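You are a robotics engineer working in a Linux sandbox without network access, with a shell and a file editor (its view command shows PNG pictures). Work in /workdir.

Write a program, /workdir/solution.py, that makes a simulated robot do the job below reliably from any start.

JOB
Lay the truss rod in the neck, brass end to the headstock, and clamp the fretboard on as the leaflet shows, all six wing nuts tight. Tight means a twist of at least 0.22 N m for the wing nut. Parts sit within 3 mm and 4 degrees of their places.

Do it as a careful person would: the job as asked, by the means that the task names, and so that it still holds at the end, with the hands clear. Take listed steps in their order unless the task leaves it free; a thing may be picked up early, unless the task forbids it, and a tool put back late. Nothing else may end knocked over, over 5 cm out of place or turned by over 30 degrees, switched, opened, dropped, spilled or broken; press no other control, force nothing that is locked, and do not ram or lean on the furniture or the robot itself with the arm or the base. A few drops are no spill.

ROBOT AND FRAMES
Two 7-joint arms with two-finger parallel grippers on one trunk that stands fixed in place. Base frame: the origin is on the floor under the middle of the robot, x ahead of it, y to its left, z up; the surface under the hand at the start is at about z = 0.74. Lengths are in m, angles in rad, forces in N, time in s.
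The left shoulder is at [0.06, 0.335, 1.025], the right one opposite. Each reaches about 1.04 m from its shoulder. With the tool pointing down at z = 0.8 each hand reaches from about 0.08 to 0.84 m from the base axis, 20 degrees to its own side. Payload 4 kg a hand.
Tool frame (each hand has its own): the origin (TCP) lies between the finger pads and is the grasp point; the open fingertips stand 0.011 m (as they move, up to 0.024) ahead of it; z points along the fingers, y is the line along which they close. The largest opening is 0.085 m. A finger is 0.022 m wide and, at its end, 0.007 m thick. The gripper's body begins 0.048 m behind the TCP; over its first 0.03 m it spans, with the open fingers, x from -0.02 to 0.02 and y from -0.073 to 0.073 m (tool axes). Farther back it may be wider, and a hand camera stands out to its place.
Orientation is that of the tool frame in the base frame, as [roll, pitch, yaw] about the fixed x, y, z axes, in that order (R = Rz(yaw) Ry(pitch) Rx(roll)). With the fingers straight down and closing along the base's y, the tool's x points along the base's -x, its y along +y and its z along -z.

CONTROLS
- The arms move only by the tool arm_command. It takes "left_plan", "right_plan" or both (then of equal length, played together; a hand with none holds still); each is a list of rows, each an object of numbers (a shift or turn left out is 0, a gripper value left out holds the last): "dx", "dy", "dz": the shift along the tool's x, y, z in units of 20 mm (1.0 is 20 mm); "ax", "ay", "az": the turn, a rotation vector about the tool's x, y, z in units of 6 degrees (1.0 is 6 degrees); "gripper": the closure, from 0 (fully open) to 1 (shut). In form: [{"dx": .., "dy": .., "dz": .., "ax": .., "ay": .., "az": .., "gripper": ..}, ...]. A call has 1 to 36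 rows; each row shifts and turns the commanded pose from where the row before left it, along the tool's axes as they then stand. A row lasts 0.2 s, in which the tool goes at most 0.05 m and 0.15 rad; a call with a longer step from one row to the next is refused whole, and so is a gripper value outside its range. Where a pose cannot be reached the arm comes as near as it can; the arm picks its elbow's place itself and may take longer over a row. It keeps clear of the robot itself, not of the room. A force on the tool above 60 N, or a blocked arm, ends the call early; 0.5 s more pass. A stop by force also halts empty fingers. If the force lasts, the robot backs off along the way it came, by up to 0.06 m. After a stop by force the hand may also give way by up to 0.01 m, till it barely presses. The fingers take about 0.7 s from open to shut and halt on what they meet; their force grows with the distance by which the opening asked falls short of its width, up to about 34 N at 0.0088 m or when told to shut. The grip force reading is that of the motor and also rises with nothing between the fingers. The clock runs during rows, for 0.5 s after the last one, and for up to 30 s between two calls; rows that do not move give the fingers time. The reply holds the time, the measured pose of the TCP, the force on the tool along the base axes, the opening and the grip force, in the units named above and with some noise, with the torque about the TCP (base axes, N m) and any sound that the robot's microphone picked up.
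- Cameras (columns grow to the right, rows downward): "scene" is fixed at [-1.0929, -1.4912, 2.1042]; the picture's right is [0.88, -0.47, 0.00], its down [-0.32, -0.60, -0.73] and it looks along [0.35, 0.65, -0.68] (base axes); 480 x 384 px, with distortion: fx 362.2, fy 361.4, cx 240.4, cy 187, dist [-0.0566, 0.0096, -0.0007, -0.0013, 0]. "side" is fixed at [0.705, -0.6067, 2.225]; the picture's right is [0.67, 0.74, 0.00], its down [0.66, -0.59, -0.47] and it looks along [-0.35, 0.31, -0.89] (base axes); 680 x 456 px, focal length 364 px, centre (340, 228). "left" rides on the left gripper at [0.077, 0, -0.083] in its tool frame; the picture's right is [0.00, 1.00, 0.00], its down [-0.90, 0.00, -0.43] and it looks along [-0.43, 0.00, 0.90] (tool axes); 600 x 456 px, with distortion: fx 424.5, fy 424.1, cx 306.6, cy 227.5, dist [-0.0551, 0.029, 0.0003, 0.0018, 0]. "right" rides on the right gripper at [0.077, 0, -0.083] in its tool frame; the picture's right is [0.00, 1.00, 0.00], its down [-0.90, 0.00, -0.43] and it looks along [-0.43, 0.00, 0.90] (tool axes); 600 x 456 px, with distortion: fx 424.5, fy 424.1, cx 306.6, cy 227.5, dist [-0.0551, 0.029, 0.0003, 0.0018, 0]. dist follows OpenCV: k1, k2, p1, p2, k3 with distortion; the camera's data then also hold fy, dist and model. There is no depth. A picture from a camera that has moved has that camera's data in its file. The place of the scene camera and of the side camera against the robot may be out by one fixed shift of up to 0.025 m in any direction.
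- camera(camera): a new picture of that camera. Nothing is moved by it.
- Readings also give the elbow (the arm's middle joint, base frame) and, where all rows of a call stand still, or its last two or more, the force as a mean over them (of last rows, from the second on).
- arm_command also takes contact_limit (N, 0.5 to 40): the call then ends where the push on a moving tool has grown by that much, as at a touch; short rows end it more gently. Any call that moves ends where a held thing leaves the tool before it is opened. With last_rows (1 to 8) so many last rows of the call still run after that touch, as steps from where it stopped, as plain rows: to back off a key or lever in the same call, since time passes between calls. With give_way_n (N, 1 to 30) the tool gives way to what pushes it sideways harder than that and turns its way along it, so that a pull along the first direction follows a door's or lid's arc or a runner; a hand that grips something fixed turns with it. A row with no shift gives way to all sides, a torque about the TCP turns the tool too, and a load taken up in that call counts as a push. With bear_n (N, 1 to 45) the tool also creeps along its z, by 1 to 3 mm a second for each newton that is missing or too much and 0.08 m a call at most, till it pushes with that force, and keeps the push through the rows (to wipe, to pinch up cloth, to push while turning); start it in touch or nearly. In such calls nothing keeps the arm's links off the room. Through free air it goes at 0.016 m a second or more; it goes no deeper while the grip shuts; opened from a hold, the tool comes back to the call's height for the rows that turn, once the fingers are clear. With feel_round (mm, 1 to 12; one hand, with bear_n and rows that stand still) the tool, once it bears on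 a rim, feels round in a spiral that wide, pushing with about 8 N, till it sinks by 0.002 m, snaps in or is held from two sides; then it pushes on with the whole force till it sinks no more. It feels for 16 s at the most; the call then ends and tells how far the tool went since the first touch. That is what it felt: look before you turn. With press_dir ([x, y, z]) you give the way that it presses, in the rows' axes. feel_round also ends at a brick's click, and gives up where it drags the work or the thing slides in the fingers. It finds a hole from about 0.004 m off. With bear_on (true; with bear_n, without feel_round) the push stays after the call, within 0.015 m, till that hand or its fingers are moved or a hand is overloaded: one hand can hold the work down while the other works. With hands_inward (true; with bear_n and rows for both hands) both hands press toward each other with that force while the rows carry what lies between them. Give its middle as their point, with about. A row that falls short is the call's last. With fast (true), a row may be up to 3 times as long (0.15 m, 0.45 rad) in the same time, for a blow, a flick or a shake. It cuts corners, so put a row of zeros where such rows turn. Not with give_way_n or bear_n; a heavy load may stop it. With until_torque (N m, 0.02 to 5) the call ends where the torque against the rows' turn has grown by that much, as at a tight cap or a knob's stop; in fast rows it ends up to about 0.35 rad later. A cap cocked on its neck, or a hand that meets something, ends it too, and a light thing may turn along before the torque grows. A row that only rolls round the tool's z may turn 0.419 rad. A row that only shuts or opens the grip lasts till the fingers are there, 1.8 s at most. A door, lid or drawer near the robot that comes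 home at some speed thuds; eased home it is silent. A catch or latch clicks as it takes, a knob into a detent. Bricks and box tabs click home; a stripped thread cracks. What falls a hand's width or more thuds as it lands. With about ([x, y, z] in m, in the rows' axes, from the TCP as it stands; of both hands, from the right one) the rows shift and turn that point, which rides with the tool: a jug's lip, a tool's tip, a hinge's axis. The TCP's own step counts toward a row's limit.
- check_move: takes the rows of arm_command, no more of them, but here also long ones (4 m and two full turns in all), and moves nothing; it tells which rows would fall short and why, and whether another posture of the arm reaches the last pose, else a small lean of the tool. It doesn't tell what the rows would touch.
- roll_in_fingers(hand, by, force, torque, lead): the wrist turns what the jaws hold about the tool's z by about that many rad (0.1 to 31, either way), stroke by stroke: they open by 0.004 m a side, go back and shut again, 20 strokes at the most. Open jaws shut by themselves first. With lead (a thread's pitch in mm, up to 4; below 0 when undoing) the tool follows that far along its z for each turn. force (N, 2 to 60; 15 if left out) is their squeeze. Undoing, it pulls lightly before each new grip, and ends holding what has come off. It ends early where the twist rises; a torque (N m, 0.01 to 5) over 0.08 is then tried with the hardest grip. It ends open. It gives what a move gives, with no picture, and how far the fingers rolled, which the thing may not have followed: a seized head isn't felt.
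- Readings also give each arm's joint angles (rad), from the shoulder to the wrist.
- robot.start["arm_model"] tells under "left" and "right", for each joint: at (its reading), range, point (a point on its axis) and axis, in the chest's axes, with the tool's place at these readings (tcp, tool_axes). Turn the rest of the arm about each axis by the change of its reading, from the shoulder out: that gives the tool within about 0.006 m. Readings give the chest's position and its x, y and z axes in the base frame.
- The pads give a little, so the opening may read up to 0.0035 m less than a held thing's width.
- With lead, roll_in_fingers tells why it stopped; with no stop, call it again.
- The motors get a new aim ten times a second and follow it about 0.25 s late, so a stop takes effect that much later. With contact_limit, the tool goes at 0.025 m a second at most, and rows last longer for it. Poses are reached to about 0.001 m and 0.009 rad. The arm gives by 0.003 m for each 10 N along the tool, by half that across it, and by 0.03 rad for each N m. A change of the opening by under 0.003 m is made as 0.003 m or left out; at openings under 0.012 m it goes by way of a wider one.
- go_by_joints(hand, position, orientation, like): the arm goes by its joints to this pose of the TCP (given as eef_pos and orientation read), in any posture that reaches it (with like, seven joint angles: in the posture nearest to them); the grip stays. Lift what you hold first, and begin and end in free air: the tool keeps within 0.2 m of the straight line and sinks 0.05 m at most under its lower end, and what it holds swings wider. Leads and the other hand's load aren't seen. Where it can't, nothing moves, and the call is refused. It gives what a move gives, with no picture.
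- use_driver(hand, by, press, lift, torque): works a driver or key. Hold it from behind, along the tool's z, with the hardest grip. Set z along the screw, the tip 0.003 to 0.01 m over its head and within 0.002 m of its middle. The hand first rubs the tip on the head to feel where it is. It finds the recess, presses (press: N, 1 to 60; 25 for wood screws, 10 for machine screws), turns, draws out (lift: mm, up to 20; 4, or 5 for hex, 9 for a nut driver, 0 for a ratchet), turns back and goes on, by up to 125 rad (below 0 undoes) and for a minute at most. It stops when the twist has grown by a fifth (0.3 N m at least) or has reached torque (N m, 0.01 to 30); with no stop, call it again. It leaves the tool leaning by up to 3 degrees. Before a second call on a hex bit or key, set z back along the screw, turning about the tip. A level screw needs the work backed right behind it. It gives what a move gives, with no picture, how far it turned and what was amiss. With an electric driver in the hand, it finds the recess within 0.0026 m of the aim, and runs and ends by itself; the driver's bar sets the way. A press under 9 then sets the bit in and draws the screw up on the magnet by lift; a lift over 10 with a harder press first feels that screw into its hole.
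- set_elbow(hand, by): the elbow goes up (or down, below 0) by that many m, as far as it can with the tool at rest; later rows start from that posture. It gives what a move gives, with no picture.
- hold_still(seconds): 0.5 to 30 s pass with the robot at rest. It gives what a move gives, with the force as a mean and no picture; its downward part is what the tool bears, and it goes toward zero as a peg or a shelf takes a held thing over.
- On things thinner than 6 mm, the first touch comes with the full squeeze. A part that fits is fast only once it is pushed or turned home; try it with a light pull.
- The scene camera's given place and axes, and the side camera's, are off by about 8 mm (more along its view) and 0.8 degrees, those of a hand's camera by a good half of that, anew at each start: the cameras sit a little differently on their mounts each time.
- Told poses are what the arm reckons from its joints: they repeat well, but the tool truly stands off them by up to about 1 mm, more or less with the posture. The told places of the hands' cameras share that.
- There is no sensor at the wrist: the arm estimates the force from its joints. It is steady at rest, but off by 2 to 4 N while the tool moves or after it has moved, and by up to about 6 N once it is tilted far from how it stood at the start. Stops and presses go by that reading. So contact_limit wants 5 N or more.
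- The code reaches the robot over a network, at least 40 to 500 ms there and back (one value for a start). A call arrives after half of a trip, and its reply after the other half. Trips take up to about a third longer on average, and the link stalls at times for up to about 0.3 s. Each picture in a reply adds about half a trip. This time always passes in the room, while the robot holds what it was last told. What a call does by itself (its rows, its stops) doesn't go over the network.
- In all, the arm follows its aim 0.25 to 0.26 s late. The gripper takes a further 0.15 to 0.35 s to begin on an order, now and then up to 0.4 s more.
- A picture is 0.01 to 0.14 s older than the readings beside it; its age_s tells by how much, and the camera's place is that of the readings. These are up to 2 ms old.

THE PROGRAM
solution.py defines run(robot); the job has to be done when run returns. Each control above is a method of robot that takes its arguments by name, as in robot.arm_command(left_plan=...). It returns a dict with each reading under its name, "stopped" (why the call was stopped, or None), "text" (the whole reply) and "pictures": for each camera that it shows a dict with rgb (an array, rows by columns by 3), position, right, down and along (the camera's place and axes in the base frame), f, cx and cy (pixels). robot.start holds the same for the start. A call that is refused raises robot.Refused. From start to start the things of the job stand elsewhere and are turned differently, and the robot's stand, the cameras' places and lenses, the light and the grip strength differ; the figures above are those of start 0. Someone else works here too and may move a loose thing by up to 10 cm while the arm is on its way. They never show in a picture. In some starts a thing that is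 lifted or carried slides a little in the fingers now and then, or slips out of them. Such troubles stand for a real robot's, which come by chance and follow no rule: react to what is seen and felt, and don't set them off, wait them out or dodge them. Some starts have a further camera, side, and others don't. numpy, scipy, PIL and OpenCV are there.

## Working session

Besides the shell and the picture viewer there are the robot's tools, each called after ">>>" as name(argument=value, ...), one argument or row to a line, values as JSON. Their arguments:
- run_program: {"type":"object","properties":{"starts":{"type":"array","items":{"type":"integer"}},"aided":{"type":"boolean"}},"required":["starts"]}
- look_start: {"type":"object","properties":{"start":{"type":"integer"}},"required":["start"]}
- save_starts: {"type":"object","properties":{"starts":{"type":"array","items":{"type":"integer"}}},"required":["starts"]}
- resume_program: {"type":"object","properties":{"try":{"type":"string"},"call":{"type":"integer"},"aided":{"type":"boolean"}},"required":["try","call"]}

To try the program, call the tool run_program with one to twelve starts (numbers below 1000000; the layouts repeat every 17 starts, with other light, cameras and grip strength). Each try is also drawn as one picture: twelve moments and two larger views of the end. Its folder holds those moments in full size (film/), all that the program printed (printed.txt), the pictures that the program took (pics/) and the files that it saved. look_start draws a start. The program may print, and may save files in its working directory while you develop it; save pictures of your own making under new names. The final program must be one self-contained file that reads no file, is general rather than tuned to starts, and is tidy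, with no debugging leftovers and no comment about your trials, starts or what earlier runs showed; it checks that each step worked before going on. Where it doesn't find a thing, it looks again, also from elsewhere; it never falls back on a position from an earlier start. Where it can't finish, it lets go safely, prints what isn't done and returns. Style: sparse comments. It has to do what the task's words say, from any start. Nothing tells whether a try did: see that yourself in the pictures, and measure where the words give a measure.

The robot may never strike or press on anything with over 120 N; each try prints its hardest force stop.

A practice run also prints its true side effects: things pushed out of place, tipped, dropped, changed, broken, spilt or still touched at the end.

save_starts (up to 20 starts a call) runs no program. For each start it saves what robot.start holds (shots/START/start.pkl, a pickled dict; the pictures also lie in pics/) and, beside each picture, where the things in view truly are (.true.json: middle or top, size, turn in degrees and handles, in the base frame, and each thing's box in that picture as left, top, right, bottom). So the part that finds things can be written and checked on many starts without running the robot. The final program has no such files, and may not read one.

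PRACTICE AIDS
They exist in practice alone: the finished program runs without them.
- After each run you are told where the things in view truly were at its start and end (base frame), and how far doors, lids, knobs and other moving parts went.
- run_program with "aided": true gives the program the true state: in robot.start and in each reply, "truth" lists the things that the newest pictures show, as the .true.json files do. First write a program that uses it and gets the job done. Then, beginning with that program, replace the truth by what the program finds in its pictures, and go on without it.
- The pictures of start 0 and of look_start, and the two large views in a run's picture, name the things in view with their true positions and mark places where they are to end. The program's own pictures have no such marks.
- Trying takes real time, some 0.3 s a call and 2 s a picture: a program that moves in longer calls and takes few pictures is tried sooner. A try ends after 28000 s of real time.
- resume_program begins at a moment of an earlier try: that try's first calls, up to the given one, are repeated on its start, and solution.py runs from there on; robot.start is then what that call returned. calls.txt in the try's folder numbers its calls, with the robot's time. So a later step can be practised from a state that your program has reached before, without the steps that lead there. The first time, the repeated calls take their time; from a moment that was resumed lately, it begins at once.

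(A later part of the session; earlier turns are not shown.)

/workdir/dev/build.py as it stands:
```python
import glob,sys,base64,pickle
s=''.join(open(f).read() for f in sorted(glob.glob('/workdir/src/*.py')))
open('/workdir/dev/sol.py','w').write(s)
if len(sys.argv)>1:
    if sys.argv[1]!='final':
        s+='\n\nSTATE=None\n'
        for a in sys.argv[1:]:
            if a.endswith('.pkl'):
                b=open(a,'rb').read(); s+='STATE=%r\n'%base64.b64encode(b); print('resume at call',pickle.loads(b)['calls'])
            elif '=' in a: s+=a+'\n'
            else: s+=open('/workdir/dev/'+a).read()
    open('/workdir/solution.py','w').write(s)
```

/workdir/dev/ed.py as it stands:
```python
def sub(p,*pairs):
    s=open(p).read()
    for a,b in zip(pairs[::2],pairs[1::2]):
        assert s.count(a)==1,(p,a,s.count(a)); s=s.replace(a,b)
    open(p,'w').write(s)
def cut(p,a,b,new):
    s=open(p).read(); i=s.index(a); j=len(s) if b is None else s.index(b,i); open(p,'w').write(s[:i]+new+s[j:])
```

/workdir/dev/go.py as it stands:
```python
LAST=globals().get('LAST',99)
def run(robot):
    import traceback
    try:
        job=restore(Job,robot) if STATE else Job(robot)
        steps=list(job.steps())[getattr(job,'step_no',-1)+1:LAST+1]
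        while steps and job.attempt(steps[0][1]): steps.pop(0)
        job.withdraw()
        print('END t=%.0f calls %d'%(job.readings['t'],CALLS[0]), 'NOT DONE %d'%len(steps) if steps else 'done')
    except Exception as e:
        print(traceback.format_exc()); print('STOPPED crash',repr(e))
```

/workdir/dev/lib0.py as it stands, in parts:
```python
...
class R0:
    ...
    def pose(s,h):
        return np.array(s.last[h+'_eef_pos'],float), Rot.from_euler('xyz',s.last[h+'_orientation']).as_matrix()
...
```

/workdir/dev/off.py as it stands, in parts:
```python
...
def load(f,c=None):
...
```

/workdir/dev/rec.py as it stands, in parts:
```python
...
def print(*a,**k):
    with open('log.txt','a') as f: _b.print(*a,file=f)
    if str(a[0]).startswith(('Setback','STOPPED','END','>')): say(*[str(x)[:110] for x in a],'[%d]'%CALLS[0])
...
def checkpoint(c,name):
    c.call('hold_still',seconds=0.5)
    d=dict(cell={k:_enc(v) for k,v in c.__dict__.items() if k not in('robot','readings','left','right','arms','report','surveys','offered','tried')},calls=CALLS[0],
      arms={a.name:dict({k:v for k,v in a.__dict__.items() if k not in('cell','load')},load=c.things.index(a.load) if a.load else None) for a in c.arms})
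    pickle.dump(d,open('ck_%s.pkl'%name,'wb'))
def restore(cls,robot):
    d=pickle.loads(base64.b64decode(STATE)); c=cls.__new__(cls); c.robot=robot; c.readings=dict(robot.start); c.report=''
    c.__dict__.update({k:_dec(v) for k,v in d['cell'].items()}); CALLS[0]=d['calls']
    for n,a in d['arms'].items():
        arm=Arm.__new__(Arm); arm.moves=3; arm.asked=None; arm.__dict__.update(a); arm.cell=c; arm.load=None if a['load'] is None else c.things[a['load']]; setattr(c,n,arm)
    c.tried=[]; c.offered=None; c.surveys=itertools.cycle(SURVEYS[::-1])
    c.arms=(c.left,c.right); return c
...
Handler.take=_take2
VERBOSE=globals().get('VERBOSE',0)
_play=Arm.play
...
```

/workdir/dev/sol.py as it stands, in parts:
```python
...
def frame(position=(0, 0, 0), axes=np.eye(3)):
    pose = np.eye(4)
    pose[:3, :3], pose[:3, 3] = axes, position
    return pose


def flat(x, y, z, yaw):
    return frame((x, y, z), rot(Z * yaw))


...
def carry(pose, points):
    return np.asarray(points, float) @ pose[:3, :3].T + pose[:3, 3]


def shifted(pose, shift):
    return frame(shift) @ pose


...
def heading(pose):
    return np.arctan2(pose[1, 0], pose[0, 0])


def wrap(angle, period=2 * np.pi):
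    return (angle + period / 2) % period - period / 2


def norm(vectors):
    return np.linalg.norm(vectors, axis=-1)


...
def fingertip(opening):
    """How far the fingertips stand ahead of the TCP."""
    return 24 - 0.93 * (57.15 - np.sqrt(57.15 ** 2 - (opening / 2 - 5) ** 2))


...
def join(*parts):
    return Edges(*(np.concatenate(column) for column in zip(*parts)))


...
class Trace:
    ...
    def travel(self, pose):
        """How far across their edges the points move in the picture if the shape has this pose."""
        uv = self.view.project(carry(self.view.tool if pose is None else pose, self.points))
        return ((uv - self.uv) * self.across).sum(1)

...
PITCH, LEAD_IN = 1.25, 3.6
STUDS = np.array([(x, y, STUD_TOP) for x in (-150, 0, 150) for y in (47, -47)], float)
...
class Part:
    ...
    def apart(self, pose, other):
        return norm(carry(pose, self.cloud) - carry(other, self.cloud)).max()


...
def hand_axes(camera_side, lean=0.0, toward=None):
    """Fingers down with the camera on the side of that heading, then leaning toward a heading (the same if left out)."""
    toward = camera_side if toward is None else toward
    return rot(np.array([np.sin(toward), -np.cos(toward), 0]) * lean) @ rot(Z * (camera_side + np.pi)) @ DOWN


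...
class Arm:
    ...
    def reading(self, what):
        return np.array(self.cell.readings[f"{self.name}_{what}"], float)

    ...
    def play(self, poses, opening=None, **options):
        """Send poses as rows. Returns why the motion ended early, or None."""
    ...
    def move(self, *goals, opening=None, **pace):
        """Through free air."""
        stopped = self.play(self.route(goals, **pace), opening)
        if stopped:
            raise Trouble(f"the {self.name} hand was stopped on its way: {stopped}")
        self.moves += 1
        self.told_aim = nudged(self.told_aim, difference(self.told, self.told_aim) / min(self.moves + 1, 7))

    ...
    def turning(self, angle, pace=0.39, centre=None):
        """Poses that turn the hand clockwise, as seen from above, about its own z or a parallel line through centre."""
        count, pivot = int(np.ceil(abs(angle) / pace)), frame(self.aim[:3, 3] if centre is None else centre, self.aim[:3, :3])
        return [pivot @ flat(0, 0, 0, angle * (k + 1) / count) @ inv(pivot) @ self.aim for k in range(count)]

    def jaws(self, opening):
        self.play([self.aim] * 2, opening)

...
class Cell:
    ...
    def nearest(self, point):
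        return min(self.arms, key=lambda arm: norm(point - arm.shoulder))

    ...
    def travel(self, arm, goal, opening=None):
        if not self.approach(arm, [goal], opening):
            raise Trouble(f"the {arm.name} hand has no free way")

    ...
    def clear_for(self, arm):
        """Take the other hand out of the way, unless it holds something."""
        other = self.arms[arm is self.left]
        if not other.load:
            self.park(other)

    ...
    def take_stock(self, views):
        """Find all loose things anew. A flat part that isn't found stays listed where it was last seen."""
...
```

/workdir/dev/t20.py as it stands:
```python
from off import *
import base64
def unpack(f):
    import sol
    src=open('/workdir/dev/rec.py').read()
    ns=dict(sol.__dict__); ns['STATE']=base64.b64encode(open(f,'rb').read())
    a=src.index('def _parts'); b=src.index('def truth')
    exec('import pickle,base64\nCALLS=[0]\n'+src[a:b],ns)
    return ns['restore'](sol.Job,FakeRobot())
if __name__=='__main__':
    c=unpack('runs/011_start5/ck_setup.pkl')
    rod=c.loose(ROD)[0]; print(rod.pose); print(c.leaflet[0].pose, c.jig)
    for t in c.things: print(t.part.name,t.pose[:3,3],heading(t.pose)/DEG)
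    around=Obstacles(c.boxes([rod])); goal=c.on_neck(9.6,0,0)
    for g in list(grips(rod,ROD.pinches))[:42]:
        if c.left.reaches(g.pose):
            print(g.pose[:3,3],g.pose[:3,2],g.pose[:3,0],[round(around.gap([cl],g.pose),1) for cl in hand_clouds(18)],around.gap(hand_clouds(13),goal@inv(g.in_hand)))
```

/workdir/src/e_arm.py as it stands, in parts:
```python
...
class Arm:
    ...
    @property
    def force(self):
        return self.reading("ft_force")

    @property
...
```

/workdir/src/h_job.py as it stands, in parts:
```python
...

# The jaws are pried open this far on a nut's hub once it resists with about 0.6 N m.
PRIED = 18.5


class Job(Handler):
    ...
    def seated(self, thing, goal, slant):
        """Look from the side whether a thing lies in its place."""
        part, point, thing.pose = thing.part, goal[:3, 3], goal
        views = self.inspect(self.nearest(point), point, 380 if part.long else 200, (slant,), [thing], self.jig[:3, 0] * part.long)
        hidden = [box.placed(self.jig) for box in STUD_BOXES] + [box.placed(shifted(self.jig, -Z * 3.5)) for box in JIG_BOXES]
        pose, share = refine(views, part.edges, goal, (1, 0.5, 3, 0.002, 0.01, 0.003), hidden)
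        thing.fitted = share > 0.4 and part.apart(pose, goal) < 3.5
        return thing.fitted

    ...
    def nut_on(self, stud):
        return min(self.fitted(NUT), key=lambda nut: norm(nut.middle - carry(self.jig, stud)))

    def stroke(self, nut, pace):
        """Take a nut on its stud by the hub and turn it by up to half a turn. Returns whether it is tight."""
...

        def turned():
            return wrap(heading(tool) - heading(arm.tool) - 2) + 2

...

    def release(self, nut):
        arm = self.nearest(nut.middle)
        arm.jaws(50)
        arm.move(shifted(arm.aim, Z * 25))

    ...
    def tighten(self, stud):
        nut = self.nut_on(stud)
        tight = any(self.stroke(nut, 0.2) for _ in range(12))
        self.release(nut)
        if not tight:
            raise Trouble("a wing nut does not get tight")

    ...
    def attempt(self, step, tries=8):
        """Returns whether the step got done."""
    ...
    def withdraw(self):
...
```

```bash
cd /workdir && cut -c1-200 runs/039_start28/log.txt
```

```text
## step 3 put call 108 t=238
  [113] take fretboard [691.22 345.46 762.96] yaw 92.9 tilt 0.0 left: width 50 open 60 lean 0 twist 1.5 stretch 635 cost 0.8 -> goal lean 0 twist 1.1
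     got width 49.9
   [124] unwound right [ 0.15  0.5   1.08  1.64  2.68 -1.28 -2.62] -> [-0.09  0.15 -0.08  1.9   0.    0.25  0.01] at [ 633. -335. 1090.]
   [130] in hand, 3 views: share 0.79 slid 1.4 [ 0.1  0.1 -0.4  0.   0.1  0.1]
   [142] in hand, 1 views: share 1.00 slid 1.1 [-0.2 -0.2  0.6 -0.  -0.1 -0.1]
   [142] lowered True: off [0.4 0.  5.6] F [-0.5 -0.6  0. ]
   [149] seated fretboard True share 0.98 off 0.8 [ 0.3 -0.3 -0.  -0.2 -0.   0. ]
## step 4 put call 150 t=320
  [155] take caul [ 679.57 -139.88  762.96] yaw 90.1 tilt 0.0 right: width 50 open 60 lean 0 twist 1.3 stretch 645 cost 1.2 -> goal lean 0 twist 0.9
     got width 49.9
   [170] in hand, 3 views: share 0.88 slid 1.0 [ 0.6 -0.3  0.6 -0.   0.  -0. ]
   [182] in hand, 1 views: share 0.89 slid 0.7 [-0.  -0.2 -0.5 -0.   0.  -0. ]
   [182] lowered True: off [ 1.1  0.3 -0.7] F [-0.9 -0.6 -1.1]
   [189] seated caul True share 0.97 off 2.5 [ 0.6 -0.2 -1.3 -0.3 -0.  -0.1]
## step 5 put call 190 t=386
  [193] take clamp bar [749.82  23.69 751.17] yaw 82.0 tilt 0.0 right: width 25 open 37 lean 20 twist 1.1 stretch 720 cost 2.2 -> goal lean 20 twist -0.6
     got width 24.8
   [204] in hand, 1 views: share 0.55 slid 1.7 [ 0.   0.2 -0.6 -0.   1.   0.1]
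   [207] lowered True: off [0.5 0.5 0.1] F [-0.4 -1.1  0.6]
   [212] seated clamp bar True share 0.85 off 1.1 [ 0.7  0.7 -0.2  0.  -0.1 -0. ]
END t=433 calls 214 done
```

```bash
cd /workdir && python3 - <<'EOF'
import sys; sys.path.insert(0,'dev')
from ed import *
sub('src/h_job.py','''        thing.fitted = share > 0.4 and part.apart(pose, goal) < 3.5
''','''        off = carry(pose, part.cloud) - carry(goal, part.cloud)
        thing.fitted = share > 0.4 and norm(off[:, :2]).max() < 3 and -5 < off[:, 2].min() and off[:, 2].max() < 3
''')
EOF
cat > dev/x3.py <<'EOF'
def run(robot):
    job=restore(Job,robot)
    steps=list(job.steps())[19:21]
    for s in steps: job.attempt(s[1])
    checkpoint(job,'20')
    for k in (4,0):
        nut=job.nut_on(STUDS[k]); arm=job.nearest(nut.middle)
        for rep in range(3):
            bearing=arm.bearing(nut.middle); ahead=1.0+wrap(heading(nut.pose)-bearing-1.0,np.pi)
            tool=frame(carry(nut.pose,Z*(2.5+fingertip(17))),hand_axes(bearing+ahead))
            job.clear_for(arm); job.travel(arm,shifted(tool,Z*25),opening=50); arm.move(tool,step=8)
            T=lambda:arm.reading('ft_torque')[2]
            out=['open %.2f'%T()]; arm.jaws(0); out.append('shut %.2f w %.1f g %.0f'%(T(),arm.opening,arm.reading('grip_force')))
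            for j in range(26):
                arm.play(arm.turning(0.12)); out.append('%.2f:%.2f/%.1f'%(wrap(heading(tool)-heading(arm.tool)-2)+2,T(),arm.opening))
                if arm.opening>18.5: break
            tight=arm.opening>18.5
            nut.pose=flat(*nut.pose[:3,3],heading(arm.tool)+.55*tight)
            arm.jaws(50); out.append('open %.2f'%T()); arm.move(shifted(arm.aim,Z*25))
            print(k,' '.join(out))
    job.withdraw()
EOF
python3 dev/build.py rec.py runs/037_start23/ck_18.pkl x3.py
```

```text
resume at call 543
```

>>> resume_program(
  try="037_start23",
  call=543,
)

```text
start 23: the program ran to its end; ended at 1756 s after 148 calls; force stops 0; side effects: none; picture: runs/040_start23/film.png
truly, at the start (base frame, m): blue truss rod middle [0.76, 0.308, 0.745], turned -93.0 degrees; slotted rosewood fretboard middle [0.683, 0.377, 0.76], turned -87.0 degrees; long maple caul middle [0.67, -0.136, 0.752], turned -90.0 degrees; brass locating pin middle [0.596, -0.236, 0.766], turned -88.0 degrees; brass locating pin middle [0.599, -0.292, 0.766], turned -88.0 degrees; red clamp bar middle [0.754, 0.013, 0.746], turned 8.0 degrees; red clamp bar middle [0.738, -0.172, 0.746], turned -6.0 degrees; red clamp bar middle [0.839, -0.245, 0.746], turned -168.0 degrees; wing nut middle [0.388, -0.08, 0.748], turned -91.0 degrees; wing nut middle [0.776, -0.285, 0.748], turned 43.0 degrees; wing nut middle [0.568, -0.398, 0.748], turned 3.0 degrees; wing nut middle [0.498, -0.395, 0.748], turned 9.0 degrees; wing nut middle [0.355, -0.154, 0.748], turned 99.0 degrees; wing nut middle [0.345, -0.22, 0.748], turned 32.0 degrees; neck clamping jig middle [0.557, 0.19, 0.79], turned -90.0 degrees; wing nut board middle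 [0.549, -0.266, 0.75], turned -88.0 degrees
truly, at the end (base frame, m): blue truss rod middle [0.558, 0.115, 0.783], turned -90.0 degrees; slotted rosewood fretboard middle [0.558, 0.106, 0.791], turned -90.0 degrees; long maple caul middle [0.558, 0.106, 0.806], turned -90.0 degrees; brass locating pin middle [0.569, 0.301, 0.792], turned -50.0 degrees; red clamp bar middle [0.559, 0.106, 0.824], turned 90.0 degrees; red clamp bar middle [0.558, -0.044, 0.824], turned -90.0 degrees; red clamp bar middle [0.557, 0.255, 0.824], turned -90.0 degrees; wing nut middle [0.604, 0.256, 0.841], turned 59.0 degrees; wing nut middle [0.51, 0.256, 0.84], turned 169.0 degrees; short tone bar middle [0.432, -0.608, 0.747], turned 2.0 degrees; long tone bar middle [0.442, -0.652, 0.747], turned -1.0 degrees; red-marked cross brace middle [0.497, -0.698, 0.747], turned 0.0 degrees; black speed knob middle [0.429, 0.811, 0.747], turned -90.0 degrees; black speed knob middle [0.367, 0.823, 0.747], turned -90.0 degrees; hardware board middle [0.562, 0.835, 0.75], turned -90.0 degrees; fretboard rest middle [0.683, 0.377, 0.748], turned -87.0 degrees
```

```bash
cd /workdir && cut -c1-600 runs/040_start23/log.txt
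```

```text
## step 18 start_nut call 544 t=1486
  [552] take wing nut [ 566.65 -387.07  748.4 ] yaw 2.9 tilt 90.0 right: width 39 open 51 lean 36 twist -1.1 stretch 577 cost 2.4 -> goal lean 54 twist 1.9
     got width 38.9
  [570] take wing nut [395.12  -0.04 740.04] yaw 30.7 tilt 0.0 left: width 17 open 29 lean 0 twist -1.3 stretch 477 cost 0.6 -> goal lean 0 twist -0.1
     got width 16.6
   [581] in hand, 1 views: share 0.84 slid 0.8 [ 0.5 -0.1 -0.3  0.   1.3 -0. ]
## step 19 run_down call 586 t=1571
4 open -0.05 shut -0.01 w 16.6 g 40 0.12:-0.15/16.6 0.24:-0.04/16.6 0.36:-0.02/16.3 0.48:-0.07/15.5 0.59:0.54/16.3 0.69:0.88/17.0 0.80:1.06/17.8 0.92:1.06/17.8 1.03:1.20/18.1 1.15:1.45/18.5 1.27:1.60/19.2 open 0.06
4 open -0.02 shut -0.17 w 16.6 g 40 0.12:-0.19/16.6 0.24:-0.18/16.3 0.36:0.07/15.5 0.46:0.44/16.3 0.55:1.39/18.5 0.67:1.57/20.4 open -0.15
4 open -0.05 shut -0.23 w 16.6 g 39 0.12:-0.09/16.3 0.24:-0.14/15.9 0.35:0.04/15.9 0.45:0.75/17.0 0.55:1.29/20.0 open -0.03
0 open -0.13 shut 0.04 w 16.3 g 40 0.11:0.21/16.6 0.23:0.03/16.6 0.35:-0.17/16.6 0.47:-0.23/16.6 0.60:-0.21/15.9 0.71:0.16/15.9 0.81:0.77/17.0 0.90:1.34/19.6 open -0.07
0 open -0.14 shut -0.08 w 16.6 g 40 0.12:-0.19/16.6 0.24:-0.22/15.9 0.35:0.06/15.5 0.45:0.66/17.0 0.54:1.42/19.2 open -0.20
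0 open -0.14 shut -0.13 w 16.6 g 40 0.12:-0.14/16.6 0.24:-0.25/15.9 0.36:-0.01/15.5 0.46:0.60/16.6 0.55:1.32/19.2 open -0.11
```

```bash
cd /workdir && python3 - <<'EOF'
import sys; sys.path.insert(0,'dev')
from ed import *
H='src/h_job.py'
sub(H,'''# The jaws are pried open this far on a nut's hub once it resists with about 0.6 N m.
PRIED = 18.5
''','''# A nut counts as tight at this twist (N m; the reading is rough), or where its wings pry the jaws this far open.
TIGHT, PRIED = 0.7, 17.6
''')
cut(H,'        def turned():','    def release(','''        idle = max(arm.torque, 0)

        def turned():
            return wrap(heading(tool) - heading(arm.tool) - 2) + 2

        def tight():
            return arm.torque > idle + TIGHT or arm.opening > PRIED

        if not tight() and arm.play(arm.turning(min(np.pi, ahead + 2.4), pace), until_torque=0.5):
            for _ in range(12):
                if tight() or turned() > ahead + 2.5:
                    break
                arm.play(arm.turning(0.045))
        height = max(nut.pose[2, 3] - PITCH * turned() / (2 * np.pi), seat)
        nut.pose = flat(*nut.pose[:2, 3], height, heading(arm.tool) + 0.47 * tight())
        return tight()

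''')
sub(H,'self.stroke(nut, 0.2)','self.stroke(nut, 0.09)')
sub('src/e_arm.py','''    def force(self):
        return self.reading("ft_force")
''','''    def torque(self):
        return self.reading("ft_torque")[2]
''')
sub('dev/rec.py',"VERBOSE=globals()","Arm.force=property(lambda s:s.reading('ft_force'))\nVERBOSE=globals()")
EOF
grep -n "\.force" src/*.py; python3 dev/build.py rec.py runs/040_start23/ck_20.pkl go.py; python3 - <<'EOF'
import pickle
d=pickle.load(open('/workdir/runs/040_start23/ck_20.pkl','rb')); print(d['cell']['step_no'])
EOF
```

```text
resume at call 609
20
```

>>> resume_program(
  try="040_start23",
  call=609,
)

```text
start 23: the program ran to its end; ended at 1845 s after 116 calls; force stops 0; side effects: none; picture: runs/041_start23/film.png
truly, at the start (base frame, m): blue truss rod middle [0.76, 0.308, 0.745], turned -93.0 degrees; slotted rosewood fretboard middle [0.683, 0.377, 0.76], turned -87.0 degrees; long maple caul middle [0.67, -0.136, 0.752], turned -90.0 degrees; brass locating pin middle [0.596, -0.236, 0.766], turned -88.0 degrees; brass locating pin middle [0.599, -0.292, 0.766], turned -88.0 degrees; red clamp bar middle [0.754, 0.013, 0.746], turned 8.0 degrees; red clamp bar middle [0.738, -0.172, 0.746], turned -6.0 degrees; red clamp bar middle [0.839, -0.245, 0.746], turned -168.0 degrees; wing nut middle [0.388, -0.08, 0.748], turned -91.0 degrees; wing nut middle [0.776, -0.285, 0.748], turned 43.0 degrees; wing nut middle [0.568, -0.398, 0.748], turned 3.0 degrees; wing nut middle [0.498, -0.395, 0.748], turned 9.0 degrees; wing nut middle [0.355, -0.154, 0.748], turned 99.0 degrees; wing nut middle [0.345, -0.22, 0.748], turned 32.0 degrees; neck clamping jig middle [0.557, 0.19, 0.79], turned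 -90.0 degrees; wing nut board middle [0.549, -0.266, 0.75], turned -88.0 degrees
truly, at the end (base frame, m): slotted rosewood fretboard middle [0.558, 0.106, 0.791], turned -90.0 degrees; long maple caul middle [0.558, 0.106, 0.806], turned -90.0 degrees; red clamp bar middle [0.559, 0.106, 0.824], turned 90.0 degrees; red clamp bar middle [0.558, -0.044, 0.824], turned -90.0 degrees; red clamp bar middle [0.557, 0.255, 0.824], turned -90.0 degrees; wing nut middle [0.51, 0.256, 0.84], turned -154.0 degrees; short tone bar middle [0.432, -0.608, 0.747], turned 2.0 degrees; long tone bar middle [0.442, -0.652, 0.747], turned -1.0 degrees; red-marked cross brace middle [0.497, -0.698, 0.747], turned 0.0 degrees; black speed knob middle [0.429, 0.811, 0.747], turned -90.0 degrees; black speed knob middle [0.367, 0.823, 0.747], turned -90.0 degrees; hardware board middle [0.562, 0.835, 0.75], turned -90.0 degrees; black speed knob middle [0.429, 0.873, 0.747], turned -90.0 degrees; fretboard rest middle [0.683, 0.377, 0.748], turned -87.0 degrees; wing nut board middle [0.549, -0.266, 0.75], turned -88.0 degrees; black speed knob middle [0.367, 0.885, 0.747], turned -90.0 degrees
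END t=1845 calls 725 done [725]
```

```bash
cd /workdir && cut -c1-200 runs/041_start23/log.txt
```

```text
## step 20 tighten call 610 t=1660
   [618] stroke: tight True turned 0.39 T 1.12 opening 17.0 height 0.2
## step 21 tighten call 620 t=1679
   [628] stroke: tight True turned 0.15 T 1.04 opening 17.0 height 0.0
## step 22 tighten call 630 t=1693
   [640] stroke: tight True turned 0.43 T 0.78 opening 17.8 height 0.2
## step 23 tighten call 642 t=1715
   [649] stroke: tight True turned 0.16 T 1.13 opening 17.8 height 0.0
## step 24 tighten call 651 t=1729
   [670] stroke: tight True turned 1.88 T 1.09 opening 16.6 height 0.3
## step 25 tighten call 672 t=1761
   [679] stroke: tight True turned 0.22 T 0.75 opening 17.0 height 0.0
## step 26 tighten call 681 t=1777
   [688] stroke: tight True turned 0.47 T 1.09 opening 17.0 height 0.1
## step 27 tighten call 690 t=1791
   [698] stroke: tight True turned 0.05 T 0.94 opening 17.0 height 0.0
## step 28 tighten call 700 t=1805
   [709] stroke: tight True turned 0.45 T 0.84 opening 17.0 height 0.1
## step 29 tighten call 711 t=1823
   [719] stroke: tight True turned 0.00 T 1.04 opening 17.8 height 0.0
END t=1845 calls 725 done
```

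```bash
cd /workdir && cat > dev/t35.py <<'EOF'
# stock from the first survey of a run
from t20 import *
import os
for run in sys.argv[1:]:
    run=glob.glob('runs/'+run+'*')[0]
    c=unpack(run+'/ck_00.pkl'); vs=[]
    for f in sorted(glob.glob(run+'/v*.pkl'))[:4]: vs+=load(f,c)[1]
    c.things=[]; t=time.time(); c.take_stock(vs)
    print(run[5:],'%.0fs'%(time.time()-t),' '.join('%s(%.0f,%.0f,%.0f)'%(t.part.name.split()[-1][:4],*t.middle) for t in c.things))
EOF
python3 dev/t35.py 037_start18 037_start19 037_start20 037_start21 037_start25 037_start27
```

```text
037_start18 7s boar(539,-256,746) rod(751,329,744) fret(679,366,760) caul(683,-139,751) bar(775,-174,746) bar(782,-378,746) bar(758,10,745) pin(585,-280,766) pin(581,-224,766) nut(516,-240,751) nut(589,-413,751) nut(389,-270,751) nut(382,-386,751) nut(747,-63,751) nut(922,-142,751)
037_start19 7s boar(557,-320,745) rod(768,287,744) fret(690,281,760) caul(676,-210,752) bar(902,-296,746) bar(819,-346,746) bar(749,-31,746) pin(601,-348,765) pin(601,-292,765) nut(743,-194,751) nut(416,-380,751) nut(753,-461,751) nut(502,-462,751) nut(668,-503,751) nut(370,-216,751)
037_start20 6s boar(524,-308,746) rod(754,327,744) fret(680,329,760) caul(668,-153,751) bar(818,-298,746) bar(757,29,746) bar(728,-183,746) pin(571,-329,765) pin(563,-274,765) nut(500,-237,751) nut(513,-366,751) nut(787,-191,751) nut(838,-186,751) nut(382,-384,751) nut(391,-120,751)
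037_start21 7s boar(557,-269,745) rod(746,336,744) fret(679,370,760) caul(675,-137,752) bar(894,-199,746) bar(758,33,746) bar(891,-342,746) pin(601,-297,765) pin(601,-241,765) nut(532,-233,751) nut(760,-193,751) nut(600,-444,751) nut(466,-415,751) nut(400,-244,751) nut(739,-120,751)
037_start25 7s boar(548,-156,746) rod(749,446,744) fret(678,448,760) caul(676,-84,752) bar(752,148,746) bar(878,-161,746) bar(900,-238,746) pin(593,-183,766) pin(591,-127,766) nut(600,-301,751) nut(470,-249,751) nut(749,-222,751) nut(808,-72,751) nut(360,127,751) nut(309,-5,751)
037_start27 7s boar(541,-365,746) rod(762,237,744) fret(691,271,760) caul(670,-255,751) bar(922,-333,746) bar(756,-81,746) bar(550,-503,746) pin(586,-391,765) pin(584,-335,765) nut(737,-328,751) nut(740,-236,751) nut(800,-287,751) nut(364,-303,751) nut(328,-165,751) nut(411,-47,751)
```

```bash
cd /workdir && python3 dev/build.py rec.py go.py
```

```text
(no output)
```

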